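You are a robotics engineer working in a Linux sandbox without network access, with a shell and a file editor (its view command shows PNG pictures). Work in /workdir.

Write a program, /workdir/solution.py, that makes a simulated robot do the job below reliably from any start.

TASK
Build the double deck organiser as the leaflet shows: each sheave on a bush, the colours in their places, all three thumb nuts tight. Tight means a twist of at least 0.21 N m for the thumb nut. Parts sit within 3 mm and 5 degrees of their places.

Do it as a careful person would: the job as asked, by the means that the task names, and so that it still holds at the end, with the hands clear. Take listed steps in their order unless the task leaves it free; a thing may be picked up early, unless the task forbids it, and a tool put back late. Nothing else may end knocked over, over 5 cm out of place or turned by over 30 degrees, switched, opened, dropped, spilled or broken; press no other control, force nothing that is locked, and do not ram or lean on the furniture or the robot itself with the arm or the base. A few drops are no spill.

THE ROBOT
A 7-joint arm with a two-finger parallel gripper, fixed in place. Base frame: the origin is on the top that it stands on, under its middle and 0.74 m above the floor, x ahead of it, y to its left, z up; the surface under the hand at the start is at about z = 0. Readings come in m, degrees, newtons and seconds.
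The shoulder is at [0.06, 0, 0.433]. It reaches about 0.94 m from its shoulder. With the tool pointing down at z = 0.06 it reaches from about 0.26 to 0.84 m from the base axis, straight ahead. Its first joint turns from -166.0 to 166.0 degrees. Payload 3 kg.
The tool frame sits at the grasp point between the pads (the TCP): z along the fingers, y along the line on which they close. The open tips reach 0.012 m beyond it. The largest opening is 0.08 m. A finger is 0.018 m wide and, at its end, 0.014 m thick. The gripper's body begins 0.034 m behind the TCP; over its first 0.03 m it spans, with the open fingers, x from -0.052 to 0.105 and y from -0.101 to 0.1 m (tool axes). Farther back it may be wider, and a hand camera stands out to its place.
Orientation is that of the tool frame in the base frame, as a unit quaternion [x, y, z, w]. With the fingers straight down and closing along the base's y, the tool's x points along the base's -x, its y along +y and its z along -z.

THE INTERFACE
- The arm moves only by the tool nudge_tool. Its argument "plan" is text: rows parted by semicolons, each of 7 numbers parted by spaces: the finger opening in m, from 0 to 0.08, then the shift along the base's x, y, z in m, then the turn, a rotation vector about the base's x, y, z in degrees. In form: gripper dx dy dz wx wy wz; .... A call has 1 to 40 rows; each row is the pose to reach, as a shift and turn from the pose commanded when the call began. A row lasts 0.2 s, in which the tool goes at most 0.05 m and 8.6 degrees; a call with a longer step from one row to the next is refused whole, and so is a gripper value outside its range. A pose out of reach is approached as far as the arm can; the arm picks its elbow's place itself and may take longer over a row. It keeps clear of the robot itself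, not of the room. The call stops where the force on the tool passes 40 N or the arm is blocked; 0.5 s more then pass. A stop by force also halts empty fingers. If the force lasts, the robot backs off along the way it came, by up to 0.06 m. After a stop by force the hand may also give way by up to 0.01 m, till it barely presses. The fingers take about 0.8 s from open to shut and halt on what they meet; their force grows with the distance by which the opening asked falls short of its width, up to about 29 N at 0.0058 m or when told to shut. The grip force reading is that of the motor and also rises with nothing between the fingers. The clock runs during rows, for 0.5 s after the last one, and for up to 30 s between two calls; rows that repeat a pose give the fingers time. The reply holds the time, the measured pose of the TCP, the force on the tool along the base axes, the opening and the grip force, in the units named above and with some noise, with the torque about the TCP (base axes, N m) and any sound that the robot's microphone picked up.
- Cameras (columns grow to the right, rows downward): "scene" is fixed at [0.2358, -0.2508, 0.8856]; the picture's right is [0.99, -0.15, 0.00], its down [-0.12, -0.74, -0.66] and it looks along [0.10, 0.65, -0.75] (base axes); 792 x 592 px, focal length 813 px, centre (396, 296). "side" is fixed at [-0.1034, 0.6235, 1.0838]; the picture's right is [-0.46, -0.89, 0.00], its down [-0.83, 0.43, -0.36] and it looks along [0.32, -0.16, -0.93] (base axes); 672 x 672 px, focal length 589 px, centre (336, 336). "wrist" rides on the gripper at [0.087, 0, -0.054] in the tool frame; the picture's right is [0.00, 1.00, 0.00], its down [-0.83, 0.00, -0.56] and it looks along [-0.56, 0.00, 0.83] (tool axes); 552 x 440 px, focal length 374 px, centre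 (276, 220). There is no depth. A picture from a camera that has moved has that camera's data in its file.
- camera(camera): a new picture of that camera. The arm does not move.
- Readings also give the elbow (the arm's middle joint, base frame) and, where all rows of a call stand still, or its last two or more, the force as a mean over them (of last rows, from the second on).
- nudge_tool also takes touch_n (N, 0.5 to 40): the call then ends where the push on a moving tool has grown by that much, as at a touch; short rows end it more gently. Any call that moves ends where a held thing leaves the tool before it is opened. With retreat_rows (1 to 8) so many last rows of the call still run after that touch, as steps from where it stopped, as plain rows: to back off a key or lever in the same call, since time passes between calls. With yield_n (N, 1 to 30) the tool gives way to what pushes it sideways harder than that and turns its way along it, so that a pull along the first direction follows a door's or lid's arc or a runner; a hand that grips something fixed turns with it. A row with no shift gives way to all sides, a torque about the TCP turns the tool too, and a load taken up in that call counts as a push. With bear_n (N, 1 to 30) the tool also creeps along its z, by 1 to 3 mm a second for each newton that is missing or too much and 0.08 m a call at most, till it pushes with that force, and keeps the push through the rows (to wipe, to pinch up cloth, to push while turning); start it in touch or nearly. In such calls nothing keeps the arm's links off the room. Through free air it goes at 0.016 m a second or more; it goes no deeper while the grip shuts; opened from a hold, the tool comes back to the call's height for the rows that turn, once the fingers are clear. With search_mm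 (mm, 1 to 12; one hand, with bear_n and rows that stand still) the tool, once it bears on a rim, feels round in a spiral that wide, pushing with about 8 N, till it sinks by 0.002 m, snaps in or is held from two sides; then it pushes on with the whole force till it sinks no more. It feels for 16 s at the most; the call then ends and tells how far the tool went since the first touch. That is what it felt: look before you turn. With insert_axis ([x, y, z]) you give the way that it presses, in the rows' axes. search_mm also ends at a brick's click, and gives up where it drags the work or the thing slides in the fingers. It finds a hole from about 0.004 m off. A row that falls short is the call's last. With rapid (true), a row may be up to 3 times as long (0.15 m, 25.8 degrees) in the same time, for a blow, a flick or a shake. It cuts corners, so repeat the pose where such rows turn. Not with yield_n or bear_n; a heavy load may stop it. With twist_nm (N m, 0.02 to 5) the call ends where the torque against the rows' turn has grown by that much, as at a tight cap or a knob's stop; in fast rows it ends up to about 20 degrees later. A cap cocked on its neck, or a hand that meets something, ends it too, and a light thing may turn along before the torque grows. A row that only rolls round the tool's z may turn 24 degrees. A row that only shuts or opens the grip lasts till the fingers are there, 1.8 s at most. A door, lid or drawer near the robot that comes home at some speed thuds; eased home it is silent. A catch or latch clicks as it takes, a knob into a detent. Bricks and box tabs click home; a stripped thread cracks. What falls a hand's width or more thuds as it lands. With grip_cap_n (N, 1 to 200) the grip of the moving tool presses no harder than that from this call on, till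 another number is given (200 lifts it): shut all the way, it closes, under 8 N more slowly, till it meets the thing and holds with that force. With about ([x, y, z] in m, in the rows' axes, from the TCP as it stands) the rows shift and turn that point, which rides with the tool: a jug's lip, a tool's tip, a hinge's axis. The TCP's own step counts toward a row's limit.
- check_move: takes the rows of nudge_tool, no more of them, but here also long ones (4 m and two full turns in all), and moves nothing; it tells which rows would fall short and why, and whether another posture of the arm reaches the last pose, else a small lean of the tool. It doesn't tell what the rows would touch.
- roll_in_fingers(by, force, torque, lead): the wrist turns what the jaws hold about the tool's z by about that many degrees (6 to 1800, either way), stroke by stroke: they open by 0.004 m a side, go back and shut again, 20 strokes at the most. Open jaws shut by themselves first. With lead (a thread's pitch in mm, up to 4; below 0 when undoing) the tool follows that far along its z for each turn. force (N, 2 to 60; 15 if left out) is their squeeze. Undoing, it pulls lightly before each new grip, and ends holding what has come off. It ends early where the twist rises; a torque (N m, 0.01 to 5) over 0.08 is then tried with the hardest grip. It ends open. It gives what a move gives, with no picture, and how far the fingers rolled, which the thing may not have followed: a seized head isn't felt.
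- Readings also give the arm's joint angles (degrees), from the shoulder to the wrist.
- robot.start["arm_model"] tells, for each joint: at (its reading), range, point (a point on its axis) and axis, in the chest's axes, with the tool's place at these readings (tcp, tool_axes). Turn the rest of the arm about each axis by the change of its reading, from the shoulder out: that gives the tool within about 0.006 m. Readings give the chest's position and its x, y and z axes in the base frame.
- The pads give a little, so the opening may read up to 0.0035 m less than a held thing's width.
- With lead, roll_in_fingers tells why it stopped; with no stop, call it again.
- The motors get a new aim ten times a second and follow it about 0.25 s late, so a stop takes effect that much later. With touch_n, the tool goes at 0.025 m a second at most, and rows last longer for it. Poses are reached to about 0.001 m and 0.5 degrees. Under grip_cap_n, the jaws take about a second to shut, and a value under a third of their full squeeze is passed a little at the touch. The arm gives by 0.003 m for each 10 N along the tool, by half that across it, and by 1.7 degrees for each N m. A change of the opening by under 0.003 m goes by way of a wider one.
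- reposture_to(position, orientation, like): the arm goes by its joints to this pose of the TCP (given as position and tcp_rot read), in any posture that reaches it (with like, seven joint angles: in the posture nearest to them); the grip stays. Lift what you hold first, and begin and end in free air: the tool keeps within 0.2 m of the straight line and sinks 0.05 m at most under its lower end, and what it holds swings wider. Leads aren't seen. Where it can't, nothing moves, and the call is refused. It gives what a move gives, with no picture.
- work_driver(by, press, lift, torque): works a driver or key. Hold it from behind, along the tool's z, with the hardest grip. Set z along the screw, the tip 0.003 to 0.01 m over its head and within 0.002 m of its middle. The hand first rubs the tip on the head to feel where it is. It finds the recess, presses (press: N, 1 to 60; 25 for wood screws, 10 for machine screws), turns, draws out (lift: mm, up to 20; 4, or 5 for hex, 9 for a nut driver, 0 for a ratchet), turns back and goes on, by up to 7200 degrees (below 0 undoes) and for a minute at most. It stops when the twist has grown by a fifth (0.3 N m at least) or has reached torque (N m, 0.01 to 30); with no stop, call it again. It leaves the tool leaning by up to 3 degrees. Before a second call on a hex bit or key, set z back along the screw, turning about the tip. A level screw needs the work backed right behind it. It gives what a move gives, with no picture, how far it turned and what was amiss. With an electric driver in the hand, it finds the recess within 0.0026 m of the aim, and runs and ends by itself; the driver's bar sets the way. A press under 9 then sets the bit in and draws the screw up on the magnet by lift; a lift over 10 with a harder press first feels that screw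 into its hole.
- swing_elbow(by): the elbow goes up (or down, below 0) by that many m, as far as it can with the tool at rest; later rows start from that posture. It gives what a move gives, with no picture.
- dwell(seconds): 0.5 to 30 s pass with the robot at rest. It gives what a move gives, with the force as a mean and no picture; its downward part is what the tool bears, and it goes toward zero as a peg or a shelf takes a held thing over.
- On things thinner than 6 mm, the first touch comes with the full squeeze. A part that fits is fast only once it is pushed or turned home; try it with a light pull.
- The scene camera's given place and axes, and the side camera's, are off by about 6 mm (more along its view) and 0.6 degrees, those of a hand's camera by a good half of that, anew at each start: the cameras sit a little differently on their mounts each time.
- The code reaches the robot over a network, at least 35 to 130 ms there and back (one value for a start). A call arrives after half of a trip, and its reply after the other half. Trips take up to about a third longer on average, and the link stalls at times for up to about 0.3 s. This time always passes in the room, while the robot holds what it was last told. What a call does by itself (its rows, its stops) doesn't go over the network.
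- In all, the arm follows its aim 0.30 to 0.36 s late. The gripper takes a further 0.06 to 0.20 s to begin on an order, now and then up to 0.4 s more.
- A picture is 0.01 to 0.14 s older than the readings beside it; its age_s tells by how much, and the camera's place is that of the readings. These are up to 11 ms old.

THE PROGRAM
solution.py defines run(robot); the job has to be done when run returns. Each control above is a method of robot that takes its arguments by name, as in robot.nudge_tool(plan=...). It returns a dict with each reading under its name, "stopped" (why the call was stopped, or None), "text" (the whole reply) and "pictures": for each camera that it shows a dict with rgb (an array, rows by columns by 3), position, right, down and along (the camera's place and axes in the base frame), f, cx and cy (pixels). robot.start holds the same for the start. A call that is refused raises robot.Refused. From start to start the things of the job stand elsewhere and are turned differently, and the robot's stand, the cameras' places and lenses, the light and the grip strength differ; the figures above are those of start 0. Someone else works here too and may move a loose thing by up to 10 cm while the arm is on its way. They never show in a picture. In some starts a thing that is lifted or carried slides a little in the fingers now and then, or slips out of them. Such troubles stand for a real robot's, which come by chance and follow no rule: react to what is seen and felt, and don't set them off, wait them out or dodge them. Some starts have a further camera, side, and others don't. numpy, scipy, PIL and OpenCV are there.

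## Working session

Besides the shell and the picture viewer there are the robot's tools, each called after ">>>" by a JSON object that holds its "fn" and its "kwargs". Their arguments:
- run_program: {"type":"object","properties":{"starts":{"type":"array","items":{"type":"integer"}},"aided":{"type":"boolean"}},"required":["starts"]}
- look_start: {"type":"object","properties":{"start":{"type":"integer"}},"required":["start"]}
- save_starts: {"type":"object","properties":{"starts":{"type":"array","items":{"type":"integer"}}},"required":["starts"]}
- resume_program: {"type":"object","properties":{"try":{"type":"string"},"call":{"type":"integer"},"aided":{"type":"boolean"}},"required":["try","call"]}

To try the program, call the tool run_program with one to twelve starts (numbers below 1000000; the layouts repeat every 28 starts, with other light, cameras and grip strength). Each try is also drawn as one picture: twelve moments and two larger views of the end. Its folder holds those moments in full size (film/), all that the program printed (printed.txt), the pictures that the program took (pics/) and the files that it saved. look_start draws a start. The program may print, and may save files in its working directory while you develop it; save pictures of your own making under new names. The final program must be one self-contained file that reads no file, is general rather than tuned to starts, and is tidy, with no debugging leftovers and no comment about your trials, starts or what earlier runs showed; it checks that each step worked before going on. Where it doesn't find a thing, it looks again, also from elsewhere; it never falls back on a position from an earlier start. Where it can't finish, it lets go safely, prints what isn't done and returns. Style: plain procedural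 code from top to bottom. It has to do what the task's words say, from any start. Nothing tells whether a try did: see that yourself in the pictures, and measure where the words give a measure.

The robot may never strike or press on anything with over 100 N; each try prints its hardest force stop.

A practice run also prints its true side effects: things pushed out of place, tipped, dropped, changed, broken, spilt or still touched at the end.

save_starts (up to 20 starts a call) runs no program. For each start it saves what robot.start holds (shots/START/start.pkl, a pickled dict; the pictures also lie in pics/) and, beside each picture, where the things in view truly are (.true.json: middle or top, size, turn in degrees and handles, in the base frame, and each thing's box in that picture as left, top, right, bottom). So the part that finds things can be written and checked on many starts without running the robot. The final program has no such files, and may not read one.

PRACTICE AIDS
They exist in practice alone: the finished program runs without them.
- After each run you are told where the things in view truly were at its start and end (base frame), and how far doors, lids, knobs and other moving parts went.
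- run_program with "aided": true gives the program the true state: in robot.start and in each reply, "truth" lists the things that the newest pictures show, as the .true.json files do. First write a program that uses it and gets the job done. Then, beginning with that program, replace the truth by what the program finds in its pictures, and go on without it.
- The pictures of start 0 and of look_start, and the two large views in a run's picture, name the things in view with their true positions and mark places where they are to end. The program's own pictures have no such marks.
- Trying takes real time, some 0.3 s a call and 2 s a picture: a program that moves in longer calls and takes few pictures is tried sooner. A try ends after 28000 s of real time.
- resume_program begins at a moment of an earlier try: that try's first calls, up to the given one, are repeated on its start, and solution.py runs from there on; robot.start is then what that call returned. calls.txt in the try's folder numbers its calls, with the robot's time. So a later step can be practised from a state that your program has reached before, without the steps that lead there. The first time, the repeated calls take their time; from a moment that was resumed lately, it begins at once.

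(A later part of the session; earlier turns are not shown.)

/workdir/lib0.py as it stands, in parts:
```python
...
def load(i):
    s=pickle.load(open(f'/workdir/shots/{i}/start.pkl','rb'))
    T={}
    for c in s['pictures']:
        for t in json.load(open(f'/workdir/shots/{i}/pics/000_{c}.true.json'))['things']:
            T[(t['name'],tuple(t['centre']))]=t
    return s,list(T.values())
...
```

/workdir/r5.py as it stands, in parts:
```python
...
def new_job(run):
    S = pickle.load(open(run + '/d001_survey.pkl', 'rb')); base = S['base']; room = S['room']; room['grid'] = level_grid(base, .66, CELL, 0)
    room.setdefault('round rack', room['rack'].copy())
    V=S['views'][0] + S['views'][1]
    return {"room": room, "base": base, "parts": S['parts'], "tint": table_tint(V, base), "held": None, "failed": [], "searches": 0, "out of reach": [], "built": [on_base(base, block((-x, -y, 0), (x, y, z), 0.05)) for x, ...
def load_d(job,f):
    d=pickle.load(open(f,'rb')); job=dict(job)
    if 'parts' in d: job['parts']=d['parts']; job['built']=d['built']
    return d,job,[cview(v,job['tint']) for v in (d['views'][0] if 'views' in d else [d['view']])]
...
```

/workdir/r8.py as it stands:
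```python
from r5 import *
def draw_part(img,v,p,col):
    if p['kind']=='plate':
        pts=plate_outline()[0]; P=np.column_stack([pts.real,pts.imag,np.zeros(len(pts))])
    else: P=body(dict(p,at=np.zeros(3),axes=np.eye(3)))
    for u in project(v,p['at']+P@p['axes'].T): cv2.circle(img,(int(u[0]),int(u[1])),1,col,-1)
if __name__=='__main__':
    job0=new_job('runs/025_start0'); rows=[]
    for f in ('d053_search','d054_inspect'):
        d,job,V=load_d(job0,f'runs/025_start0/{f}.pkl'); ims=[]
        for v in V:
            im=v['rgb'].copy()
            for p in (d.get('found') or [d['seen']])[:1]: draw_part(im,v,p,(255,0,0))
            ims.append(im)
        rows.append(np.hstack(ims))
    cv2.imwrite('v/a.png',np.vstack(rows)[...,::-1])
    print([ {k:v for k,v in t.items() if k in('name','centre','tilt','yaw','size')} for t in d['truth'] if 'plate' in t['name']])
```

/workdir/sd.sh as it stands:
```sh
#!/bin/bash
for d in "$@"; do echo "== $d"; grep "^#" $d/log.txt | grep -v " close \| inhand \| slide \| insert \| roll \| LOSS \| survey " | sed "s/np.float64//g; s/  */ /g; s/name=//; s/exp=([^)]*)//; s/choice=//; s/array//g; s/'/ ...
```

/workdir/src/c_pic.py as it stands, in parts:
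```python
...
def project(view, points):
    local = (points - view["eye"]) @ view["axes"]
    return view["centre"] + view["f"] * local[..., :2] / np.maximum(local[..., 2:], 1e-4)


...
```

>>> {"fn": "run_program", "kwargs": {"starts": [54,82,58,59,60,63,64,67,68,69,71,72], "aided": true}}

```text
start 54: the program ran to its end; ended at 3628 s after 1989 calls; force stops 0; side effects: none; picture: runs/031_start54/film.png
truly, at the start (base frame, m): axle bush middle [0.189, -0.246, 0.008], turned 112.0 degrees; red sheave middle [0.253, -0.266, 0.007], turned -172.0 degrees; axle bush middle [0.578, -0.411, 0.008], turned 110.0 degrees; white sheave middle [0.128, -0.475, 0.007], turned 27.0 degrees; axle bush middle [0.605, -0.326, 0.008], turned -148.0 degrees; green sheave middle [0.197, -0.182, 0.007], turned 175.0 degrees; middle plate middle [0.408, -0.188, 0.017], turned -172.0 degrees; axle bush middle [0.694, -0.536, 0.008], turned -99.0 degrees; yellow sheave middle [0.272, -0.342, 0.007], turned -69.0 degrees; axle bush middle [0.484, -0.092, 0.008], turned 120.0 degrees; blue sheave middle [0.218, -0.421, 0.007], turned 101.0 degrees; axle bush middle [0.654, -0.337, 0.008], turned -32.0 degrees; black sheave middle [0.242, -0.088, 0.007], turned -20.0 degrees; cover plate middle [0.419, -0.261, 0.017], turned -172.0 degrees; thumb nut middle [0.529, -0.12, 0.008], turned 169.0 degrees; thumb nut middle [0.626, -0.412, 0.008], turned -113.0 degrees
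truly, at the end (base frame, m): axle bush middle [0.487, -0.375, 0.051], turned -104.0 degrees; red sheave middle [0.487, -0.375, 0.029], turned 92.0 degrees; axle bush middle [0.487, -0.375, 0.03], turned 164.0 degrees; white sheave middle [0.425, -0.376, 0.029], turned 41.0 degrees; axle bush middle [0.425, -0.375, 0.03], turned -148.0 degrees; green sheave middle [0.363, -0.375, 0.029], turned 176.0 degrees; middle plate middle [0.426, -0.375, 0.04], turned 180.0 degrees; axle bush middle [0.694, -0.547, 0.008], turned -99.0 degrees; yellow sheave middle [0.272, -0.342, 0.007], turned -69.0 degrees; axle bush middle [0.425, -0.375, 0.051], turned 111.0 degrees; blue sheave middle [0.218, -0.421, 0.007], turned 101.0 degrees; axle bush middle [0.363, -0.375, 0.03], turned -32.0 degrees; black sheave middle [0.242, -0.088, 0.007], turned -20.0 degrees; cover plate middle [0.419, -0.261, 0.017], turned -172.0 degrees; thumb nut middle [0.529, -0.12, 0.008], turned 169.0 degrees; thumb nut middle [0.626, -0.412, 0.008], turned -113.0 degrees
the bush left the fingers
the red sheave left the fingers
the robot refused a call: dev time limit
the robot refused a call: dev time limit
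not done: bush, yellow sheave, blue sheave, black sheave, cover plate, nut, nut, nut

start 82: the program ran to its end; ended at 3825 s after 2004 calls; force stops 5, the hardest at 48 N; side effects: none; picture: runs/031_start82/film.png
truly, at the start (base frame, m): axle bush middle [0.189, -0.246, 0.008], turned 112.0 degrees; red sheave middle [0.253, -0.266, 0.007], turned -172.0 degrees; axle bush middle [0.578, -0.411, 0.008], turned 110.0 degrees; white sheave middle [0.128, -0.475, 0.007], turned 27.0 degrees; axle bush middle [0.605, -0.326, 0.008], turned -148.0 degrees; green sheave middle [0.197, -0.182, 0.007], turned 175.0 degrees; middle plate middle [0.408, -0.188, 0.017], turned -172.0 degrees; axle bush middle [0.694, -0.536, 0.008], turned -99.0 degrees; yellow sheave middle [0.272, -0.342, 0.007], turned -69.0 degrees; axle bush middle [0.484, -0.092, 0.008], turned 120.0 degrees; blue sheave middle [0.218, -0.421, 0.007], turned 101.0 degrees; axle bush middle [0.654, -0.337, 0.008], turned -32.0 degrees; black sheave middle [0.242, -0.088, 0.007], turned -20.0 degrees; cover plate middle [0.419, -0.261, 0.017], turned -172.0 degrees; thumb nut middle [0.529, -0.12, 0.008], turned 169.0 degrees; thumb nut middle [0.626, -0.412, 0.008], turned -113.0 degrees
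truly, at the end (base frame, m): axle bush middle [0.487, -0.375, 0.051], turned -104.0 degrees; red sheave middle [0.487, -0.375, 0.029], turned -151.0 degrees; axle bush middle [0.487, -0.375, 0.03], turned 165.0 degrees; white sheave middle [0.425, -0.375, 0.029], turned 47.0 degrees; axle bush middle [0.425, -0.375, 0.03], turned -148.0 degrees; green sheave middle [0.363, -0.375, 0.029], turned 35.0 degrees; middle plate middle [0.425, -0.375, 0.04], turned -180.0 degrees; yellow sheave middle [0.272, -0.342, 0.007], turned -69.0 degrees; axle bush middle [0.425, -0.375, 0.051], turned 120.0 degrees; blue sheave middle [0.218, -0.421, 0.007], turned 101.0 degrees; axle bush middle [0.363, -0.375, 0.03], turned -32.0 degrees; black sheave middle [0.242, -0.088, 0.007], turned -20.0 degrees; cover plate middle [0.419, -0.261, 0.017], turned -172.0 degrees; thumb nut middle [0.529, -0.12, 0.008], turned 169.0 degrees; thumb nut middle [0.626, -0.412, 0.008], turned -113.0 degrees; thumb nut middle [0.695, -0.149, 0.008], turned 114.0 degrees
not done: bush, yellow sheave, blue sheave, black sheave, cover plate, nut, nut, nut

start 58: the program ran to its end; ended at 1727 s after 1279 calls; force stops 0; side effects: none; picture: runs/031_start58/film.png
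truly, at the start (base frame, m): axle bush middle [0.345, 0.163, 0.008], turned 13.0 degrees; red sheave middle [0.418, 0.051, 0.007], turned 73.0 degrees; axle bush middle [0.528, -0.087, 0.008], turned -24.0 degrees; white sheave middle [0.416, -0.055, 0.007], turned -138.0 degrees; axle bush middle [0.734, 0.164, 0.008], turned 90.0 degrees; green sheave middle [0.242, 0.048, 0.007], turned -136.0 degrees; middle plate middle [0.484, 0.218, 0.017], turned -131.0 degrees; axle bush middle [0.673, 0.16, 0.008], turned 26.0 degrees; yellow sheave middle [0.319, 0.089, 0.007], turned -151.0 degrees; axle bush middle [0.656, 0.239, 0.008], turned 22.0 degrees; blue sheave middle [0.395, -0.23, 0.007], turned 38.0 degrees; axle bush middle [0.607, 0.151, 0.008], turned -43.0 degrees; black sheave middle [0.207, 0.138, 0.007], turned 43.0 degrees; cover plate middle [0.539, 0.169, 0.017], turned -131.0 degrees; thumb nut middle [0.651, 0.307, 0.008], turned 138.0 degrees; thumb nut middle [0.538, 0.406, 0.008], turned 151.0 degrees
truly, at the end (base frame, m): axle bush middle [0.522, -0.008, 0.05], turned 14.0 degrees; red sheave middle [0.61, 0.079, 0.029], turned 78.0 degrees; white sheave middle [0.567, 0.035, 0.029], turned -137.0 degrees; axle bush middle [0.61, 0.079, 0.05], turned -160.0 degrees; green sheave middle [0.523, -0.008, 0.029], turned 128.0 degrees; middle plate middle [0.566, 0.035, 0.04], turned -135.0 degrees; axle bush middle [0.522, -0.008, 0.029], turned 41.0 degrees; yellow sheave middle [0.61, 0.08, 0.05], turned -150.0 degrees; axle bush middle [0.566, 0.035, 0.05], turned 22.0 degrees; blue sheave middle [0.567, 0.035, 0.05], turned 143.0 degrees; axle bush middle [0.61, 0.079, 0.029], turned -118.0 degrees; black sheave middle [0.522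, -0.008, 0.05], turned -107.0 degrees; cover plate middle [0.565, 0.035, 0.061], turned -135.0 degrees; thumb nut middle [0.61, 0.079, 0.071], turned 122.0 degrees; thumb nut middle [0.522, -0.009, 0.071], turned 123.0 degrees; thumb nut middle [0.566, 0.035, 0.071], turned 157.0 degrees
the organiser is built and its nuts are tight

start 59: the program ran to its end; ended at 1558 s after 616 calls; force stops 0; side effects: none; picture: runs/031_start59/film.png
truly, at the start (base frame, m): axle bush middle [0.662, 0.295, 0.008], turned 115.0 degrees; red sheave middle [0.37, 0.004, 0.007], turned -155.0 degrees; axle bush middle [0.55, 0.307, 0.008], turned -52.0 degrees; white sheave middle [0.457, -0.139, 0.007], turned 38.0 degrees; axle bush middle [0.654, 0.166, 0.008], turned -13.0 degrees; green sheave middle [0.245, 0.146, 0.007], turned 156.0 degrees; middle plate middle [0.438, 0.16, 0.017], turned -126.0 degrees; axle bush middle [0.707, 0.264, 0.008], turned -168.0 degrees; yellow sheave middle [0.275, -0.029, 0.007], turned 11.0 degrees; axle bush middle [0.604, 0.302, 0.008], turned -26.0 degrees; blue sheave middle [0.361, -0.125, 0.007], turned -108.0 degrees; axle bush middle [0.728, 0.205, 0.008], turned 170.0 degrees; black sheave middle [0.29, 0.081, 0.007], turned -125.0 degrees; cover plate middle [0.498, 0.117, 0.017], turned -126.0 degrees; thumb nut middle [0.473, 0.424, 0.008], turned -49.0 degrees; thumb nut middle [0.435, 0.265, 0.008], turned 41.0 degrees
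truly, at the end (base frame, m): axle bush middle [0.522, -0.008, 0.05], turned 115.0 degrees; red sheave middle [0.609, 0.08, 0.029], turned -154.0 degrees; axle bush middle [0.566, 0.035, 0.05], turned -52.0 degrees; white sheave middle [0.566, 0.035, 0.029], turned 79.0 degrees; axle bush middle [0.61, 0.08, 0.029], turned -11.0 degrees; green sheave middle [0.522, -0.009, 0.029], turned 61.0 degrees; middle plate middle [0.565, 0.035, 0.04], turned -135.0 degrees; axle bush middle [0.522, -0.009, 0.03], turned -178.0 degrees; yellow sheave middle [0.61, 0.079, 0.05], turned 32.0 degrees; axle bush middle [0.61, 0.079, 0.05], turned 37.0 degrees; blue sheave middle [0.566, 0.034, 0.05], turned 52.0 degrees; axle bush middle [0.566, 0.035, 0.029], turned 0.0 degrees; black sheave middle [0.522, -0.008, 0.05], turned -124.0 degrees; cover plate middle [0.565, 0.035, 0.061], turned -135.0 degrees; thumb nut middle [0.522, -0.009, 0.071], turned -72.0 degrees; thumb nut middle [0.61, 0.079, 0.071], turned -27.0 degrees
the bush left the fingers
the bush left the fingers
the organiser is built and its nuts are tight

start 60: the program ran to its end; ended at 1818 s after 730 calls; force stops 0; side effects: none; picture: runs/031_start60/film.png
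truly, at the start (base frame, m): axle bush middle [0.327, 0.633, 0.008], turned -56.0 degrees; red sheave middle [0.386, 0.255, 0.007], turned 141.0 degrees; axle bush middle [0.107, 0.48, 0.008], turned -169.0 degrees; white sheave middle [0.307, 0.184, 0.007], turned 1.0 degrees; axle bush middle [0.086, 0.672, 0.008], turned 142.0 degrees; green sheave middle [0.205, 0.159, 0.007], turned -86.0 degrees; middle plate middle [0.194, 0.427, 0.017], turned -93.0 degrees; axle bush middle [0.111, 0.424, 0.008], turned -47.0 degrees; yellow sheave middle [0.249, 0.258, 0.007], turned -63.0 degrees; axle bush middle [0.11, 0.622, 0.008], turned 114.0 degrees; blue sheave middle [0.058, 0.328, 0.007], turned 128.0 degrees; axle bush middle [0.367, 0.621, 0.008], turned -8.0 degrees; black sheave middle [0.177, 0.626, 0.007], turned -179.0 degrees; cover plate middle [0.268, 0.424, 0.017], turned -93.0 degrees; thumb nut middle [0.253, 0.671, 0.008], turned 52.0 degrees; thumb nut middle [0.277, 0.595, 0.008], turned 142.0 degrees
truly, at the end (base frame, m): axle bush middle [0.375, 0.425, 0.029], turned -55.0 degrees; red sheave middle [0.375, 0.486, 0.029], turned -164.0 degrees; axle bush middle [0.375, 0.487, 0.05], turned -169.0 degrees; white sheave middle [0.374, 0.425, 0.029], turned 146.0 degrees; axle bush middle [0.375, 0.363, 0.05], turned 142.0 degrees; green sheave middle [0.375, 0.363, 0.029], turned 30.0 degrees; middle plate middle [0.375, 0.426, 0.04], turned -90.0 degrees; axle bush middle [0.375, 0.363, 0.029], turned -7.0 degrees; yellow sheave middle [0.376, 0.487, 0.05], turned -63.0 degrees; axle bush middle [0.375, 0.425, 0.05], turned 73.0 degrees; blue sheave middle [0.375, 0.426, 0.05], turned 93.0 degrees; axle bush middle [0.375, 0.487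, 0.029], turned -44.0 degrees; black sheave middle [0.375, 0.363, 0.05], turned -179.0 degrees; cover plate middle [0.375, 0.425, 0.061], turned -90.0 degrees; thumb nut middle [0.375, 0.425, 0.071], turned 26.0 degrees; thumb nut middle [0.375, 0.487, 0.071], turned 115.0 degrees
the green sheave left the fingers
the bush left the fingers
the nut left the fingers
the organiser is built and its nuts are tight

start 63: the program ran to its end; ended at 1523 s after 588 calls; force stops 0; side effects: none; picture: runs/031_start63/film.png
truly, at the start (base frame, m): axle bush middle [-0.013, -0.602, 0.008], turned -20.0 degrees; red sheave middle [-0.16, -0.429, 0.007], turned -47.0 degrees; axle bush middle [0.019, -0.38, 0.008], turned -142.0 degrees; white sheave middle [0.116, -0.251, 0.007], turned -127.0 degrees; axle bush middle [0.061, -0.516, 0.008], turned 178.0 degrees; green sheave middle [0.052, -0.299, 0.007], turned 137.0 degrees; middle plate middle [0.168, -0.433, 0.017], turned 135.0 degrees; axle bush middle [0.263, -0.511, 0.008], turned -136.0 degrees; yellow sheave middle [-0.087, -0.366, 0.007], turned 39.0 degrees; axle bush middle [0.239, -0.692, 0.008], turned 122.0 degrees; blue sheave middle [-0.048, -0.437, 0.007], turned -45.0 degrees; axle bush middle [0.415, -0.566, 0.008], turned 146.0 degrees; black sheave middle [0.292, -0.417, 0.007], turned 167.0 degrees; cover plate middle [0.115, -0.486, 0.017], turned 135.0 degrees; thumb nut middle [0.212, -0.354, 0.008], turned -108.0 degrees; thumb nut middle [0.34, -0.591, 0.008], turned -68.0 degrees
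truly, at the end (base frame, m): axle bush middle [0.035, -0.566, 0.029], turned 70.0 degrees; red sheave middle [0.08, -0.609, 0.029], turned -52.0 degrees; white sheave middle [0.035, -0.567, 0.029], turned -151.0 degrees; green sheave middle [-0.008, -0.522, 0.029], turned 137.0 degrees; middle plate middle [0.036, -0.565, 0.04], turned 135.0 degrees; axle bush middle [0.08, -0.61, 0.05], turned -136.0 degrees; yellow sheave middle [0.08, -0.61, 0.05], turned 174.0 degrees; axle bush middle [0.035, -0.565, 0.05], turned 121.0 degrees; blue sheave middle [0.035, -0.566, 0.05], turned -119.0 degrees; axle bush middle [-0.008, -0.522, 0.05], turned 141.0 degrees; black sheave middle [-0.008, -0.523, 0.05], turned 162.0 degrees; cover plate middle [0.035, -0.566, 0.061], turned 135.0 degrees; thumb nut middle [0.036, -0.566, 0.071], turned 114.0 degrees; thumb nut middle [-0.008, -0.522, 0.071], turned -154.0 degrees; thumb nut middle [0.079, -0.609, 0.071], turned -57.0 degrees; leaflet middle [-0.091, -0.72, 0.133], turned 136.0 degrees
the nut left the fingers
the organiser is built and its nuts are tight

start 64: the program ran to its end; ended at 1374 s after 559 calls; force stops 0; side effects: none; picture: runs/031_start64/film.png
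truly, at the start (base frame, m): axle bush middle [0.444, 0.465, 0.008], turned 170.0 degrees; red sheave middle [0.25, 0.264, 0.007], turned 129.0 degrees; axle bush middle [0.26, 0.579, 0.008], turned 171.0 degrees; white sheave middle [0.372, 0.166, 0.007], turned 31.0 degrees; axle bush middle [0.329, 0.574, 0.008], turned 12.0 degrees; green sheave middle [0.194, 0.163, 0.007], turned -23.0 degrees; middle plate middle [0.198, 0.448, 0.017], turned -96.0 degrees; axle bush middle [0.405, 0.691, 0.008], turned 126.0 degrees; yellow sheave middle [0.103, 0.347, 0.007], turned 122.0 degrees; axle bush middle [0.264, 0.67, 0.008], turned 125.0 degrees; blue sheave middle [0.336, 0.277, 0.007], turned 22.0 degrees; axle bush middle [0.347, 0.648, 0.008], turned -76.0 degrees; black sheave middle [0.101, 0.458, 0.007], turned -40.0 degrees; cover plate middle [0.271, 0.44, 0.017], turned -96.0 degrees; thumb nut middle [0.143, 0.577, 0.008], turned -86.0 degrees; thumb nut middle [0.056, 0.559, 0.008], turned 67.0 degrees
truly, at the end (base frame, m): axle bush middle [0.375, 0.488, 0.029], turned -104.0 degrees; red sheave middle [0.375, 0.488, 0.029], turned 145.0 degrees; axle bush middle [0.375, 0.363, 0.029], turned 171.0 degrees; white sheave middle [0.375, 0.425, 0.029], turned 55.0 degrees; axle bush middle [0.375, 0.425, 0.029], turned 12.0 degrees; green sheave middle [0.375, 0.363, 0.029], turned -156.0 degrees; middle plate middle [0.375, 0.425, 0.04], turned -90.0 degrees; axle bush middle [0.375, 0.425, 0.05], turned 19.0 degrees; yellow sheave middle [0.375, 0.487, 0.05], turned 122.0 degrees; axle bush middle [0.375, 0.363, 0.05], turned 125.0 degrees; blue sheave middle [0.376, 0.425, 0.05], turned 21.0 degrees; axle bush middle [0.375, 0.487, 0.05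], turned -76.0 degrees; black sheave middle [0.375, 0.363, 0.05], turned -70.0 degrees; cover plate middle [0.375, 0.426, 0.061], turned -90.0 degrees; thumb nut middle [0.375, 0.487, 0.071], turned 167.0 degrees; thumb nut middle [0.375, 0.363, 0.071], turned 43.0 degrees
the green sheave left the fingers
the organiser is built and its nuts are tight

start 67: the program ran to its end; ended at 1550 s after 688 calls; force stops 0; side effects: none; picture: runs/031_start67/film.png
truly, at the start (base frame, m): axle bush middle [0.401, 0.59, 0.008], turned 12.0 degrees; red sheave middle [0.272, 0.295, 0.007], turned -93.0 degrees; axle bush middle [0.111, 0.591, 0.008], turned -163.0 degrees; white sheave middle [0.369, 0.201, 0.007], turned 178.0 degrees; axle bush middle [0.432, 0.651, 0.008], turned -138.0 degrees; green sheave middle [0.089, 0.253, 0.007], turned 8.0 degrees; middle plate middle [0.187, 0.45, 0.017], turned -88.0 degrees; axle bush middle [0.294, 0.593, 0.008], turned -28.0 degrees; yellow sheave middle [0.237, 0.158, 0.007], turned -92.0 degrees; axle bush middle [0.216, 0.652, 0.008], turned 118.0 degrees; blue sheave middle [0.351, 0.272, 0.007], turned 94.0 degrees; axle bush middle [0.028, 0.589, 0.008], turned 45.0 degrees; black sheave middle [0.172, 0.271, 0.007], turned -99.0 degrees; cover plate middle [0.261, 0.452, 0.017], turned -88.0 degrees; thumb nut middle [0.076, 0.372, 0.008], turned -22.0 degrees; thumb nut middle [0.429, 0.49, 0.008], turned 21.0 degrees
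truly, at the end (base frame, m): axle bush middle [0.375, 0.488, 0.03], turned -37.0 degrees; red sheave middle [0.375, 0.488, 0.029], turned -124.0 degrees; axle bush middle [0.375, 0.425, 0.05], turned -164.0 degrees; white sheave middle [0.375, 0.425, 0.029], turned -33.0 degrees; axle bush middle [0.375, 0.363, 0.029], turned -167.0 degrees; green sheave middle [0.375, 0.362, 0.029], turned -31.0 degrees; middle plate middle [0.375, 0.425, 0.04], turned -90.0 degrees; axle bush middle [0.374, 0.425, 0.029], turned -27.0 degrees; yellow sheave middle [0.376, 0.488, 0.05], turned 58.0 degrees; axle bush middle [0.375, 0.487, 0.05], turned 118.0 degrees; blue sheave middle [0.374, 0.426, 0.05], turned 94.0 degrees; axle bush middle [0.375, 0.363, 0.05], turned 45.0 degrees; black sheave middle [0.375, 0.364, 0.05], turned -104.0 degrees; cover plate middle [0.374, 0.425, 0.061], turned -90.0 degrees; thumb nut middle [0.375, 0.363, 0.071], turned 11.0 degrees; thumb nut middle [0.375, 0.487, 0.071], turned 11.0 degrees
the organiser is built and its nuts are tight

start 68: the program ran to its end; ended at 1294 s after 488 calls; force stops 0; side effects: none; picture: runs/031_start68/film.png
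truly, at the start (base frame, m): axle bush middle [0.321, 0.343, 0.008], turned -148.0 degrees; red sheave middle [0.344, 0.184, 0.007], turned 141.0 degrees; axle bush middle [0.412, 0.671, 0.008], turned 177.0 degrees; white sheave middle [0.361, 0.268, 0.007], turned -5.0 degrees; axle bush middle [0.176, 0.684, 0.008], turned -56.0 degrees; green sheave middle [0.047, 0.353, 0.007], turned -117.0 degrees; middle plate middle [0.187, 0.428, 0.017], turned -88.0 degrees; axle bush middle [0.386, 0.6, 0.008], turned -3.0 degrees; yellow sheave middle [0.225, 0.158, 0.007], turned 65.0 degrees; axle bush middle [0.263, 0.558, 0.008], turned -72.0 degrees; blue sheave middle [0.428, 0.227, 0.007], turned 178.0 degrees; axle bush middle [0.215, 0.577, 0.008], turned 5.0 degrees; black sheave middle [0.262, 0.286, 0.007], turned -99.0 degrees; cover plate middle [0.261, 0.43, 0.017], turned -88.0 degrees; thumb nut middle [0.082, 0.626, 0.008], turned -65.0 degrees; thumb nut middle [0.161, 0.56, 0.008], turned -83.0 degrees
truly, at the end (base frame, m): axle bush middle [0.375, 0.487, 0.029], turned 122.0 degrees; red sheave middle [0.375, 0.487, 0.029], turned -58.0 degrees; axle bush middle [0.375, 0.425, 0.05], turned 177.0 degrees; white sheave middle [0.374, 0.425, 0.029], turned -10.0 degrees; axle bush middle [0.375, 0.363, 0.05], turned -57.0 degrees; green sheave middle [0.374, 0.363, 0.029], turned -118.0 degrees; middle plate middle [0.375, 0.426, 0.04], turned -90.0 degrees; axle bush middle [0.375, 0.363, 0.029], turned -43.0 degrees; yellow sheave middle [0.376, 0.487, 0.05], turned -148.0 degrees; axle bush middle [0.375, 0.425, 0.029], turned -73.0 degrees; blue sheave middle [0.374, 0.425, 0.05], turned -136.0 degrees; axle bush middle [0.375, 0.487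, 0.05], turned 25.0 degrees; black sheave middle [0.375, 0.364, 0.05], turned -99.0 degrees; cover plate middle [0.375, 0.425, 0.061], turned -90.0 degrees; thumb nut middle [0.375, 0.363, 0.071], turned -89.0 degrees; thumb nut middle [0.375, 0.425, 0.071], turned -104.0 degrees
the organiser is built and its nuts are tight

start 69: the program ran to its end; ended at 1500 s after 565 calls; force stops 0; side effects: none; picture: runs/031_start69/film.png
truly, at the start (base frame, m): axle bush middle [0.535, -0.35, 0.008], turned 24.0 degrees; red sheave middle [0.495, -0.226, 0.007], turned 89.0 degrees; axle bush middle [0.564, -0.013, 0.008], turned 150.0 degrees; white sheave middle [0.191, -0.366, 0.007], turned -148.0 degrees; axle bush middle [0.517, -0.062, 0.008], turned 107.0 degrees; green sheave middle [0.368, -0.013, 0.007], turned -57.0 degrees; middle plate middle [0.299, -0.131, 0.017], turned -173.0 degrees; axle bush middle [0.511, -0.003, 0.008], turned -124.0 degrees; yellow sheave middle [0.142, -0.257, 0.007], turned -166.0 degrees; axle bush middle [0.61, -0.187, 0.008], turned 115.0 degrees; blue sheave middle [0.161, -0.068, 0.007], turned 177.0 degrees; axle bush middle [0.332, -0.382, 0.008], turned -169.0 degrees; black sheave middle [0.265, -0.006, 0.007], turned 72.0 degrees; cover plate middle [0.308, -0.204, 0.017], turned -173.0 degrees; thumb nut middle [0.57, -0.303, 0.008], turned 104.0 degrees; thumb nut middle [0.515, -0.16, 0.008], turned 82.0 degrees
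truly, at the end (base frame, m): axle bush middle [0.375, -0.325, 0.029], turned -23.0 degrees; red sheave middle [0.437, -0.325, 0.029], turned 64.0 degrees; axle bush middle [0.312, -0.325, 0.05], turned 150.0 degrees; white sheave middle [0.376, -0.325, 0.029], turned -103.0 degrees; axle bush middle [0.437, -0.325, 0.05], turned 107.0 degrees; green sheave middle [0.313, -0.325, 0.029], turned -57.0 degrees; middle plate middle [0.375, -0.325, 0.04], turned 180.0 degrees; axle bush middle [0.375, -0.325, 0.05], turned -124.0 degrees; yellow sheave middle [0.437, -0.325, 0.05], turned -32.0 degrees; axle bush middle [0.313, -0.325, 0.029], turned 115.0 degrees; blue sheave middle [0.374, -0.325, 0.05], turned 126.0 degrees; axle bush middle [0.437, -0.325, 0.03], turned -81.0 degrees; black sheave middle [0.312, -0.325, 0.05], turned -80.0 degrees; cover plate middle [0.375, -0.325, 0.061], turned -180.0 degrees; thumb nut middle [0.437, -0.325, 0.071], turned 64.0 degrees; thumb nut middle [0.375, -0.325, 0.071], turned 59.0 degrees
the organiser is built and its nuts are tight

start 71: the program ran to its end; ended at 1465 s after 596 calls; force stops 0; side effects: none; picture: runs/031_start71/film.png
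truly, at the start (base frame, m): axle bush middle [0.802, 0.189, 0.008], turned 85.0 degrees; red sheave middle [0.434, -0.204, 0.007], turned -26.0 degrees; axle bush middle [0.633, 0.319, 0.008], turned 176.0 degrees; white sheave middle [0.367, -0.111, 0.007], turned 128.0 degrees; axle bush middle [0.579, 0.121, 0.008], turned 60.0 degrees; green sheave middle [0.337, 0.029, 0.007], turned 148.0 degrees; middle plate middle [0.433, 0.167, 0.017], turned -135.0 degrees; axle bush middle [0.649, 0.196, 0.008], turned 101.0 degrees; yellow sheave middle [0.266, -0.037, 0.007], turned -122.0 degrees; axle bush middle [0.42, -0.004, 0.008], turned 86.0 degrees; blue sheave middle [0.294, 0.191, 0.007], turned 88.0 degrees; axle bush middle [0.696, 0.291, 0.008], turned -124.0 degrees; black sheave middle [0.523, 0.296, 0.007], turned 88.0 degrees; cover plate middle [0.486, 0.115, 0.017], turned -135.0 degrees; thumb nut middle [0.698, 0.216, 0.008], turned -154.0 degrees; thumb nut middle [0.481, 0.361, 0.008], turned 130.0 degrees
truly, at the end (base frame, m): axle bush middle [0.61, 0.079, 0.05], turned -49.0 degrees; red sheave middle [0.61, 0.079, 0.029], turned -21.0 degrees; axle bush middle [0.522, -0.008, 0.05], turned 177.0 degrees; white sheave middle [0.566, 0.035, 0.029], turned -79.0 degrees; axle bush middle [0.61, 0.079, 0.029], turned -30.0 degrees; green sheave middle [0.522, -0.009, 0.029], turned 148.0 degrees; middle plate middle [0.566, 0.035, 0.04], turned -135.0 degrees; axle bush middle [0.522, -0.008, 0.029], turned 101.0 degrees; yellow sheave middle [0.61, 0.079, 0.05], turned 159.0 degrees; axle bush middle [0.566, 0.035, 0.029], turned 114.0 degrees; blue sheave middle [0.566, 0.036, 0.05], turned 88.0 degrees; axle bush middle [0.566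, 0.036, 0.05], turned 114.0 degrees; black sheave middle [0.521, -0.008, 0.05], turned 79.0 degrees; cover plate middle [0.565, 0.035, 0.061], turned -135.0 degrees; thumb nut middle [0.566, 0.035, 0.071], turned -176.0 degrees; thumb nut middle [0.522, -0.009, 0.071], turned 107.0 degrees
the yellow sheave left the fingers
the organiser is built and its nuts are tight

start 72: the program ran to its end; ended at 1368 s after 530 calls; force stops 0; side effects: none; picture: runs/031_start72/film.png
truly, at the start (base frame, m): axle bush middle [0.361, 0.02, 0.008], turned -4.0 degrees; red sheave middle [0.467, -0.093, 0.007], turned -108.0 degrees; axle bush middle [0.393, 0.208, 0.008], turned 114.0 degrees; white sheave middle [0.354, -0.129, 0.007], turned -39.0 degrees; axle bush middle [0.562, 0.222, 0.008], turned -31.0 degrees; green sheave middle [0.309, -0.051, 0.007], turned 140.0 degrees; middle plate middle [0.432, 0.154, 0.017], turned -136.0 degrees; axle bush middle [0.609, 0.202, 0.008], turned 135.0 degrees; yellow sheave middle [0.298, 0.24, 0.007], turned -12.0 degrees; axle bush middle [0.421, 0.278, 0.008], turned 132.0 degrees; blue sheave middle [0.418, -0.206, 0.007], turned -152.0 degrees; axle bush middle [0.73, 0.155, 0.008], turned 95.0 degrees; black sheave middle [0.298, 0.066, 0.007], turned -147.0 degrees; cover plate middle [0.483, 0.101, 0.017], turned -136.0 degrees; thumb nut middle [0.805, 0.181, 0.008], turned 75.0 degrees; thumb nut middle [0.652, 0.327, 0.008], turned 64.0 degrees
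truly, at the end (base frame, m): axle bush middle [0.61, 0.079, 0.05], turned -4.0 degrees; red sheave middle [0.61, 0.08, 0.029], turned 145.0 degrees; axle bush middle [0.566, 0.035, 0.05], turned 38.0 degrees; white sheave middle [0.566, 0.035, 0.029], turned -39.0 degrees; axle bush middle [0.566, 0.035, 0.03], turned -30.0 degrees; green sheave middle [0.522, -0.008, 0.029], turned -70.0 degrees; middle plate middle [0.566, 0.035, 0.04], turned -135.0 degrees; axle bush middle [0.61, 0.079, 0.03], turned 154.0 degrees; yellow sheave middle [0.61, 0.079, 0.05], turned -11.0 degrees; axle bush middle [0.522, -0.008, 0.05], turned 133.0 degrees; blue sheave middle [0.566, 0.036, 0.05], turned 123.0 degrees; axle bush middle [0.522, -0.009, 0.03], turned 61.0 degrees; black sheave middle [0.522, -0.008, 0.05], turned -147.0 degrees; cover plate middle [0.566, 0.035, 0.061], turned -135.0 degrees; thumb nut middle [0.566, 0.035, 0.071], turned -14.0 degrees; thumb nut middle [0.522, -0.009, 0.071], turned 41.0 degrees
the organiser is built and its nuts are tight
```

```bash
cd /workdir; W=160 ./sd.sh runs/031_start82 | sed -n '/^#7[0-9] /,$p' | grep -v search | head -60
```

```text
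#74 inspect bush n=3  seen=-
#75 inspect bush n=3  seen=-
#78 inspect bush n=3  seen=-
#79 inspect bush n=3  seen=-
#84 inspect bush n=3  seen=-
#99 inspect bush n=3  seen=(0.2768,-0.3596,0.0227 t88 s0.45 err[-86 15 -7] T0)
#100 grip bush cost=15.0 o=0.026 square=False pose=[ 0.2739 -0.3537 0.0331 -63.5777 0. -25. ]
#101 inspect bush n=3  seen=-
#104 inspect bush n=3  seen=(0.2653,-0.3597,0.0233 t87 s0.45 err[-98 15 -7] T0)
#105 grip bush cost=13.3 o=0.032 square=False pose=[ 0.2661 -0.3552 0.0337 79.3221 -0. 50. ]
#106 inspect bush n=3  seen=(0.2656,-0.3607,0.0223 t89 s0.39 err[-97 14 -8] T0)
#107 drag bush {(-6.702), ([ 0.266, -0.361, 0.044, 135. , 0. , 0. ]), o: (0.0), way: ([-0.048, -0. , 0. ])}
#108 inspect bush n=3  seen=-
#111 inspect bush n=3  seen=-
#112 inspect bush n=3  seen=-
#118 inspect bush n=3  seen=(0.6933,-0.5360,0.0075 t0 s0.92 err[-1 1 0] T0)
#119 drag bush {(4.196), ([ 0.688, -0.553, 0.066, 0. , -54. , 0. ]), o: (0.08), way: ([-0. , 0.048, 0. ])}
#120 inspect bush n=3  seen=-
#122 inspect bush n=0  seen=-
#132 inspect bush n=3  seen=(0.2675,-0.3506,0.0241 t55 s0.36 err[-95 24 -6] T0)
#133 grip bush cost=9.8 o=0.08 square=False pose=[ 0.2407 -0.3476 0.0301 83.6441 -0. 0. ]
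#134 inspect bush n=3  seen=-
#137 inspect bush n=3  seen=-
#138 inspect bush n=3  seen=-
#141 inspect bush n=3  seen=-
#144 inspect bush n=3  seen=-
#145 inspect bush n=3  seen=-
#147 inspect bush n=3  seen=(0.6932,-0.5372,0.0075 t0 s0.90 err[-1 1 -1] T0)
#148 drag bush {(11.858), ([ 0.688, -0.557, 0.065, -15. , -50. , -12. ]), o: (0.08), way: ([-0. , 0.048, 0. ])}
#149 inspect bush n=3  seen=-
#152 inspect bush n=3  seen=(0.6938,-0.5371,0.0075 t0 s0.93 err[-1 1 -1] T0)
#153 drag bush {(12.713), ([ 0.689, -0.554, 0.066, 0. , -54. , 0. ]), o: (0.08), way: ([-0. , 0.048, 0. ])}
#154 inspect bush n=3  seen=-
#156 inspect bush n=3  seen=(0.6939,-0.5415,0.0075 t0 s0.70 err[-1 1 -1] T0)
#157 drag bush None
#158 inspect bush n=3  seen=(0.6939,-0.5417,0.0075 t0 s0.69 err[-1 1 -1] T0)
#159 drag bush None
#160 inspect bush n=3  seen=(0.6938,-0.5418,0.0075 t0 s0.89 err[-1 1 -1] T0)
#161 drag bush None
#164 inspect bush n=3  seen=-
#167 inspect bush n=3  seen=-
#170 inspect bush n=3  seen=-
#175 inspect bush n=3  seen=-
#176 inspect bush n=3  seen=-
#177 inspect bush n=3  seen=-
#180 inspect bush n=3  seen=-
#185 inspect bush n=2  seen=-
#188 inspect bush n=3  seen=-
#189 inspect bush n=3  seen=-
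#192 inspect bush n=3  seen=-
#195 inspect bush n=3  seen=-
#196 inspect bush n=3  seen=-
#203 inspect bush n=3  seen=(0.2543,-0.3372,0.0220 t87 s0.43 err[-109 38 -8] T0)
#204 grip bush cost=14.1 o=0.032 square=False pose=[ 0.2463 -0.3331 0.0325 -27.346 0. -25. ]
#205 inspect bush n=3  seen=-
#208 inspect bush n=3  seen=-
#211 inspect bush n=3  seen=-
#212 inspect bush n=3  seen=-
#215 inspect bush n=3  seen=-
#216 inspect bush n=3  seen=-
```

```bash
cd /workdir && W=160 ./sd.sh runs/031_start54 | grep -v search | tail -n +28 | head -30; ls runs/031_start54/*inspect* | head -8
```

```text
#70 inspect bush n=3  seen=(0.6941,-0.5361,0.0075 t0 s0.86 err[ 0 0 -1] T0)
#71 drag bush {(5.805), ([ 0.69 , -0.553, 0.065, -20. , -50. , -18. ]), o: (0.08), way: ([-0. , 0.048, 0. ])}
#72 inspect bush n=3  seen=(0.6933,-0.5366,0.0075 t0 s0.91 err[-1 0 -1] T0)
#73 drag bush {(1.489), ([ 0.688, -0.553, 0.066, 0. , -54. , 0. ]), o: (0.08), way: ([-0. , 0.048, 0. ])}
#74 inspect bush n=3  seen=-
#76 inspect bush n=3  seen=(0.6935,-0.5406,0.0075 t0 s0.78 err[-1 0 -1] T0)
#77 drag bush {(9.9), ([ 0.688, -0.558, 0.066, 0. , -54. , 0. ]), o: (0.08), way: ([-0. , 0.048, 0. ])}
#78 inspect bush n=3  seen=-
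#80 inspect bush n=0  seen=-
#86 inspect bush n=3  seen=-
#91 inspect bush n=3  seen=-
#92 inspect bush n=3  seen=-
#95 inspect bush n=3  seen=-
#106 inspect bush n=3  seen=-
#117 inspect bush n=3  seen=-
#118 inspect bush n=3  seen=-
#121 inspect bush n=3  seen=-
#124 inspect bush n=3  seen=-
#125 inspect bush n=3  seen=-
#127 inspect bush n=3  seen=(0.6933,-0.5465,0.0075 t0 s0.90 err[-1 1 -1] T0)
#128 drag bush None
#129 drag bush None
#130 inspect bush n=3  seen=(0.6930,-0.5464,0.0075 t0 s0.89 err[-1 1 -1] T0)
#131 drag bush None
#132 drag bush None
#133 inspect bush n=3  seen=(0.6932,-0.5466,0.0075 t0 s0.90 err[-1 0 -1] T0)
#134 drag bush None
#135 drag bush None
#138 inspect bush n=3  seen=-
#139 inspect bush n=3  seen=-
runs/031_start54/d007_inspect.pkl
runs/031_start54/d030_inspect.pkl
runs/031_start54/d044_inspect.pkl
runs/031_start54/d046_inspect.pkl
runs/031_start54/d070_inspect.pkl
runs/031_start54/d072_inspect.pkl
runs/031_start54/d074_inspect.pkl
runs/031_start54/d076_inspect.pkl
```

```bash
cd /workdir && sed -n '/^#71 /,/^#72 /p;/^#73 /,/^#74 /p;/^#77 /,/^#78 /p' runs/031_start54/log.txt | grep "touch_n\|^#" | cut -c1-230; grep -n "40 N\|its limit" runs/031_start82/log.txt | cut -c1-200; cat > r27.py <<'EOF'
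from r8 import *
job0=new_job('runs/031_start54'); rows=[]
d,job,V=load_d(job0,f'runs/031_start54/d070_inspect.pkl')
print(job['base'],[np.round(v['eye'],3) for v in V])
S=pickle.load(open('runs/031_start54/d001_survey.pkl','rb'))
W=S['views'][0]
at=d['seen']['at']
best=sorted(W,key=lambda v:np.linalg.norm(project(v,at)-v['centre']))[:1]
cv2.imwrite('v/a.png',np.vstack([np.hstack([v['rgb'] for v in V[:2]]),np.hstack([V[2]['rgb'],best[0]['rgb']])])[...,::-1])
EOF
python3 r27.py
```

```text
#71 drag name=bush choice={'cost': np.float64(5.805), 'pose': array([  0.69 ,  -0.553,   0.065, -20.   , -50.   , -18.   ]), 'opening': np.float64(0.08), 'way': array([-0.   ,  0.048,  0.   ])}
  383 nudge 5 {'touch_n': 4.0} t640/724 [0.6901, -0.5525, 0.0855] F[0.4, 0.1, 1.0] o0.0799 j3 -56 j7 2 el 0.37  
  384 nudge 19 {'touch_n': 3.0} t644/726 [0.6912, -0.5527, 0.0659] F[0.0, -0.9, 2.2] o0.0798 j3 -51 j7 9 el 0.36 stopped in row 18: TOUCH 
  385 nudge 40 {'bear_n': 3.0, 'insert_axis': [0.0, 0.0, -1.0], 'touch_n': 15.0} t649/729 [0.6909, -0.5299, 0.0521] F[-0.6, 0.1, -0.2] o0.0799 j3 -50 j7 11 el 0.36 stopped in row 22: TOUCH 
#72 inspect name=bush n=3 exp=(0.6938,-0.5133,0.0075 t0 s0.86 err[ 0 24 -1] T0) seen=(0.6933,-0.5366,0.0075 t0 s0.91 err[-1  0 -1] T0)
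#73 drag name=bush choice={'cost': np.float64(1.489), 'pose': array([  0.688,  -0.553,   0.066,   0.   , -54.   ,   0.   ]), 'opening': np.float64(0.08), 'way': array([-0.   ,  0.048,  0.   ])}
  404 nudge 5 {'touch_n': 4.0} t714/808 [0.6888, -0.5541, 0.086] F[-0.1, 0.3, -0.2] o0.0799 j3 -9 j7 18 el 0.40  
  405 nudge 19 {'touch_n': 3.0} t718/810 [0.6883, -0.5534, 0.066] F[-0.6, -0.5, 0.0] o0.0796 j3 -9 j7 18 el 0.38 stopped in row 17: TOUCH 
  406 nudge 40 {'bear_n': 3.0, 'insert_axis': [0.0, 0.0, -1.0], 'touch_n': 15.0} t724/814 [0.6881, -0.5226, 0.0553] F[0.0, 0.9, 0.0] o0.0802 j3 -11 j7 24 el 0.40 stopped in row 28: TOUCH 
#74 inspect name=bush n=3 exp=(0.6931,-0.5058,0.0075 t0 s0.91 err[-1 35 -1] T0) seen=-
#77 drag name=bush choice={'cost': np.float64(9.9), 'pose': array([  0.688,  -0.558,   0.066,   0.   , -54.   ,   0.   ]), 'opening': np.float64(0.08), 'way': array([-0.   ,  0.048,  0.   ])}
  450 nudge 5 {'touch_n': 4.0} t833/942 [0.6875, -0.5572, 0.0854] F[0.0, -0.2, 0.5] o0.0802 j3 -50 j7 0 el 0.37  
  451 nudge 18 {'touch_n': 3.0} t836/944 [0.6886, -0.5573, 0.0663] F[0.3, 0.0, 1.3] o0.0794 j3 -50 j7 1 el 0.35 stopped in row 16: TOUCH 
  452 nudge 40 {'bear_n': 3.0, 'insert_axis': [0.0, 0.0, -1.0], 'touch_n': 15.0} t843/948 [0.6882, -0.5253, 0.0563] F[0.3, 0.7, 0.4] o0.0799 j3 -50 j7 4 el 0.37 stopped in row 29: TOUCH 
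#78 inspect name=bush n=3 exp=(0.6931,-0.5086,0.0075 t0 s0.78 err[-1 38 -1] T0) seen=-
769:  1157 nudge 12  t2266/2599 [-0.2067, -0.2367, 0.1263] F[-3.6, -6.5, 3.3] o0.0799 j3 -1 j7 -87 el 0.71 stopped in row 6: the force on the tool passed its limit at 48 N (the readings are from after
771:  1159 nudge 2  t2270/2604 [-0.2069, -0.2374, 0.1274] F[0.1, 0.0, 0.6] o0.0799 j3 -2 j7 -87 el 0.71 stopped in row 2: the force on the tool passed its limit at 40 N (the readings are from after th
772:  1161 nudge 16  t2272/2606 [-0.2073, -0.2354, 0.1317] F[-1.4, -1.1, -3.1] o0.0799 j3 -2 j7 -88 el 0.72 stopped in row 3: the force on the tool passed its limit at 40 N (the readings are from afte
785:  1175 nudge 20  t2275/2622 [-0.205, -0.2397, 0.1329] F[-1.1, -0.2, -0.5] o0.0799 j3 -4 j7 -85 el 0.72 stopped in row 5: the force on the tool passed its limit at 40 N (the readings are from after
786:  1177 nudge 2  t2276/2623 [-0.2055, -0.2391, 0.134] F[0.3, 0.3, -0.6] o0.0799 j3 -4 j7 -85 el 0.72 stopped in row 2: the force on the tool passed its limit at 40 N (the readings are from after th
[ 0.425 -0.375  0.029] [array([ 0.577, -0.414,  0.243]), array([ 0.48 , -0.474,  0.324]), array([ 0.586, -0.341,  0.323])]
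```

View /workdir/v/a.png

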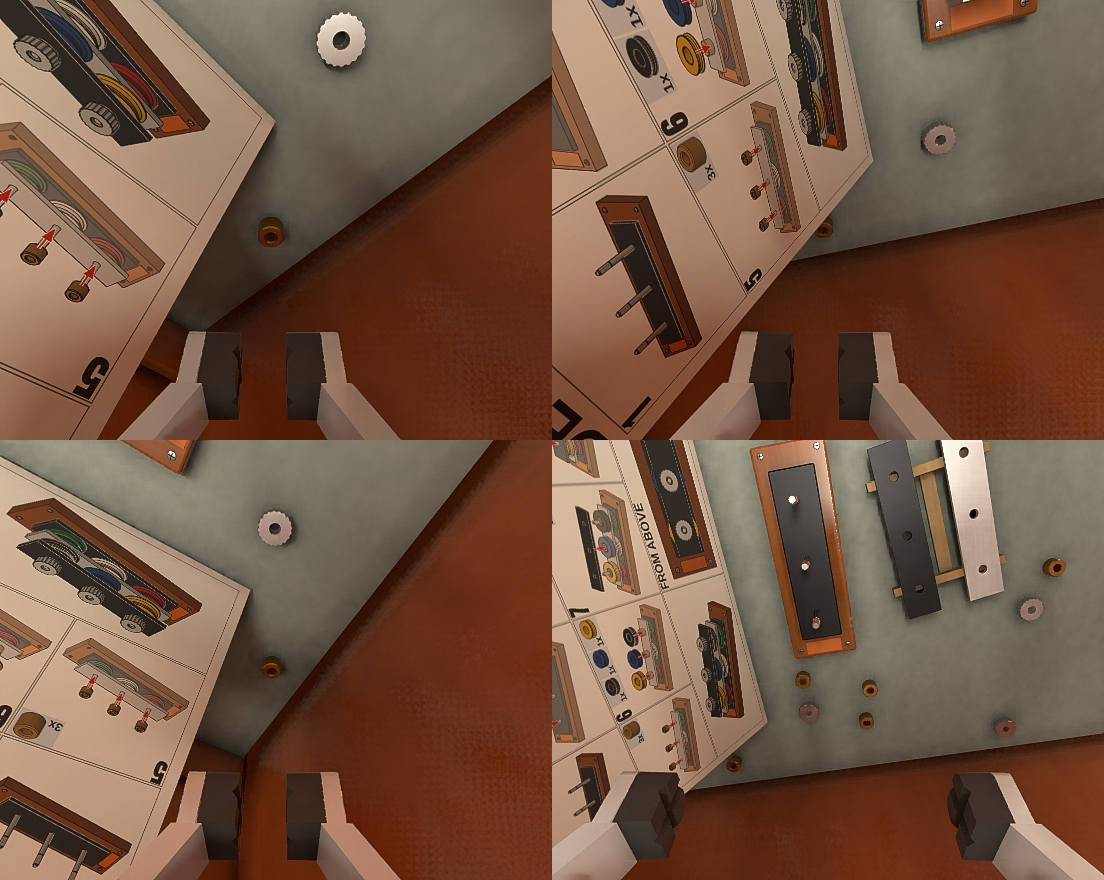

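```bash
cd /workdir && sed -n '760,790p' runs/031_start82/log.txt | grep -v " check " | cut -c1-170; cat r7.py | head -20; python3 - <<'EOF'
import json,glob
for f in sorted(glob.glob('shots/26/pics/*.true.json'))[:1]:
    d=json.load(open(f))
    T=d if isinstance(d,list) else d.get('things',d)
    for t in T:
        if not any(k in t['name'] for k in('sheave','bush','nut','plate')): print(t)
EOF
```

```text
#182 search name=bush place=[ 0.625 -0.175  0.008] 
  1141 nudge 22  t2231/2563 [0.2048, -0.3638, 0.2666] F[0.3, 0.0, 0.3] o0.0799 j3 -35 j7 -30 el 0.75  
  1142 nudge 21  t2236/2565 [-0.0888, -0.3087, 0.2675] F[0.3, 0.4, 0.1] o0.0799 j3 -55 j7 -59 el 0.74  
  1145 nudge 18  t2240/2569 [-0.042, -0.4893, 0.2675] F[-0.4, 0.4, -0.6] o0.0799 j3 -108 j7 -137 el 0.71  
  1148 nudge 11  t2244/2572 [0.0481, -0.3688, 0.2311] F[0.5, 0.9, -0.1] o0.0799 j3 -57 j7 -43 el 0.75  
#183 search name=bush place=[ 0.025 -0.375  0.008] 
#184 search name=bush place=[ 0.025 -0.375  0.008] (-0.1867,-0.2534,0.0097 t54 s0.51 err[-550  122  -20] T0)
  1151 nudge 17  t2261/2594 [-0.2212, -0.2627, 0.1262] F[-0.4, 0.6, -0.5] o0.0799 j3 5 j7 -140 el 0.71  
  1154 nudge 13  t2264/2597 [-0.2127, -0.2281, 0.126] F[0.6, -1.7, -0.5] o0.0799 j3 -1 j7 -100 el 0.71  
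  1157 nudge 12  t2266/2599 [-0.2067, -0.2367, 0.1263] F[-3.6, -6.5, 3.3] o0.0799 j3 -1 j7 -87 el 0.71 stopped in row 6: the force on the tool passed its limit at 48 N (t
#185 inspect name=bush n=2 exp=(-0.1867,-0.2534,0.0097 t54 s0.51 err[-550  122  -20] T0) seen=-
  1159 nudge 2  t2270/2604 [-0.2069, -0.2374, 0.1274] F[0.1, 0.0, 0.6] o0.0799 j3 -2 j7 -87 el 0.71 stopped in row 2: the force on the tool passed its limit at 40 N (the 
  1161 nudge 16  t2272/2606 [-0.2073, -0.2354, 0.1317] F[-1.4, -1.1, -3.1] o0.0799 j3 -2 j7 -88 el 0.72 stopped in row 3: the force on the tool passed its limit at 40 N (
  1175 nudge 20  t2275/2622 [-0.205, -0.2397, 0.1329] F[-1.1, -0.2, -0.5] o0.0799 j3 -4 j7 -85 el 0.72 stopped in row 5: the force on the tool passed its limit at 40 N (t
  1177 nudge 2  t2276/2623 [-0.2055, -0.2391, 0.134] F[0.3, 0.3, -0.6] o0.0799 j3 -4 j7 -85 el 0.72 stopped in row 2: the force on the tool passed its limit at 40 N (the 
  1178 nudge 1  t2277/2624 [-0.2056, -0.2393, 0.134] F[-0.1, 0.2, 0.1] o0.0799 j3 -4 j7 -85 el 0.72  
  1180 nudge 38  t2286/2629 [0.3592, -0.2616, 0.2668] F[0.0, 0.6, 0.3] o0.0799 j3 23 j7 14 el 0.76  
  1183 nudge 12  t2290/2633 [0.4897, -0.2607, 0.2678] F[-0.6, -0.2, 0.5] o0.0799 j3 26 j7 93 el 0.74  
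  1186 nudge 9  t2292/2636 [0.4127, -0.3956, 0.2308] F[-0.1, -0.1, 0.8] o0.0799 j3 26 j7 49 el 0.69  
from r5 import *
def show(job,x0,x1,y0,y1,z=3,part=None):
    H=height_map(job,part); g=job['room']['grid']
    r0,c0=cells(job['room'],np.array([x0,y0,0.])); r1,c1=cells(job['room'],np.array([x1,y1,0.]))
    h=H[r0:r1,c0:c1]; im=cv2.applyColorMap(np.uint8(255*(h/.13).clip(0,1)),cv2.COLORMAP_JET); im[h<0]=255
    im[(h<0)&~job['room']['bare'][r0:r1,c0:c1]]=200
    return cv2.resize(im,None,fx=z,fy=z,interpolation=cv2.INTER_NEAREST)[::-1]
if __name__=='__main__':
    a=show(new_job('runs/021_start4'),0,.5,-.1,.4,2); b=show(new_job('runs/021_start2'),0,.5,-.1,.4,2)
    cv2.imwrite('v/a.png',np.hstack([a,b[:len(a)]]) if len(a)<=len(b) else np.hstack([a[:len(b)],b]))
```

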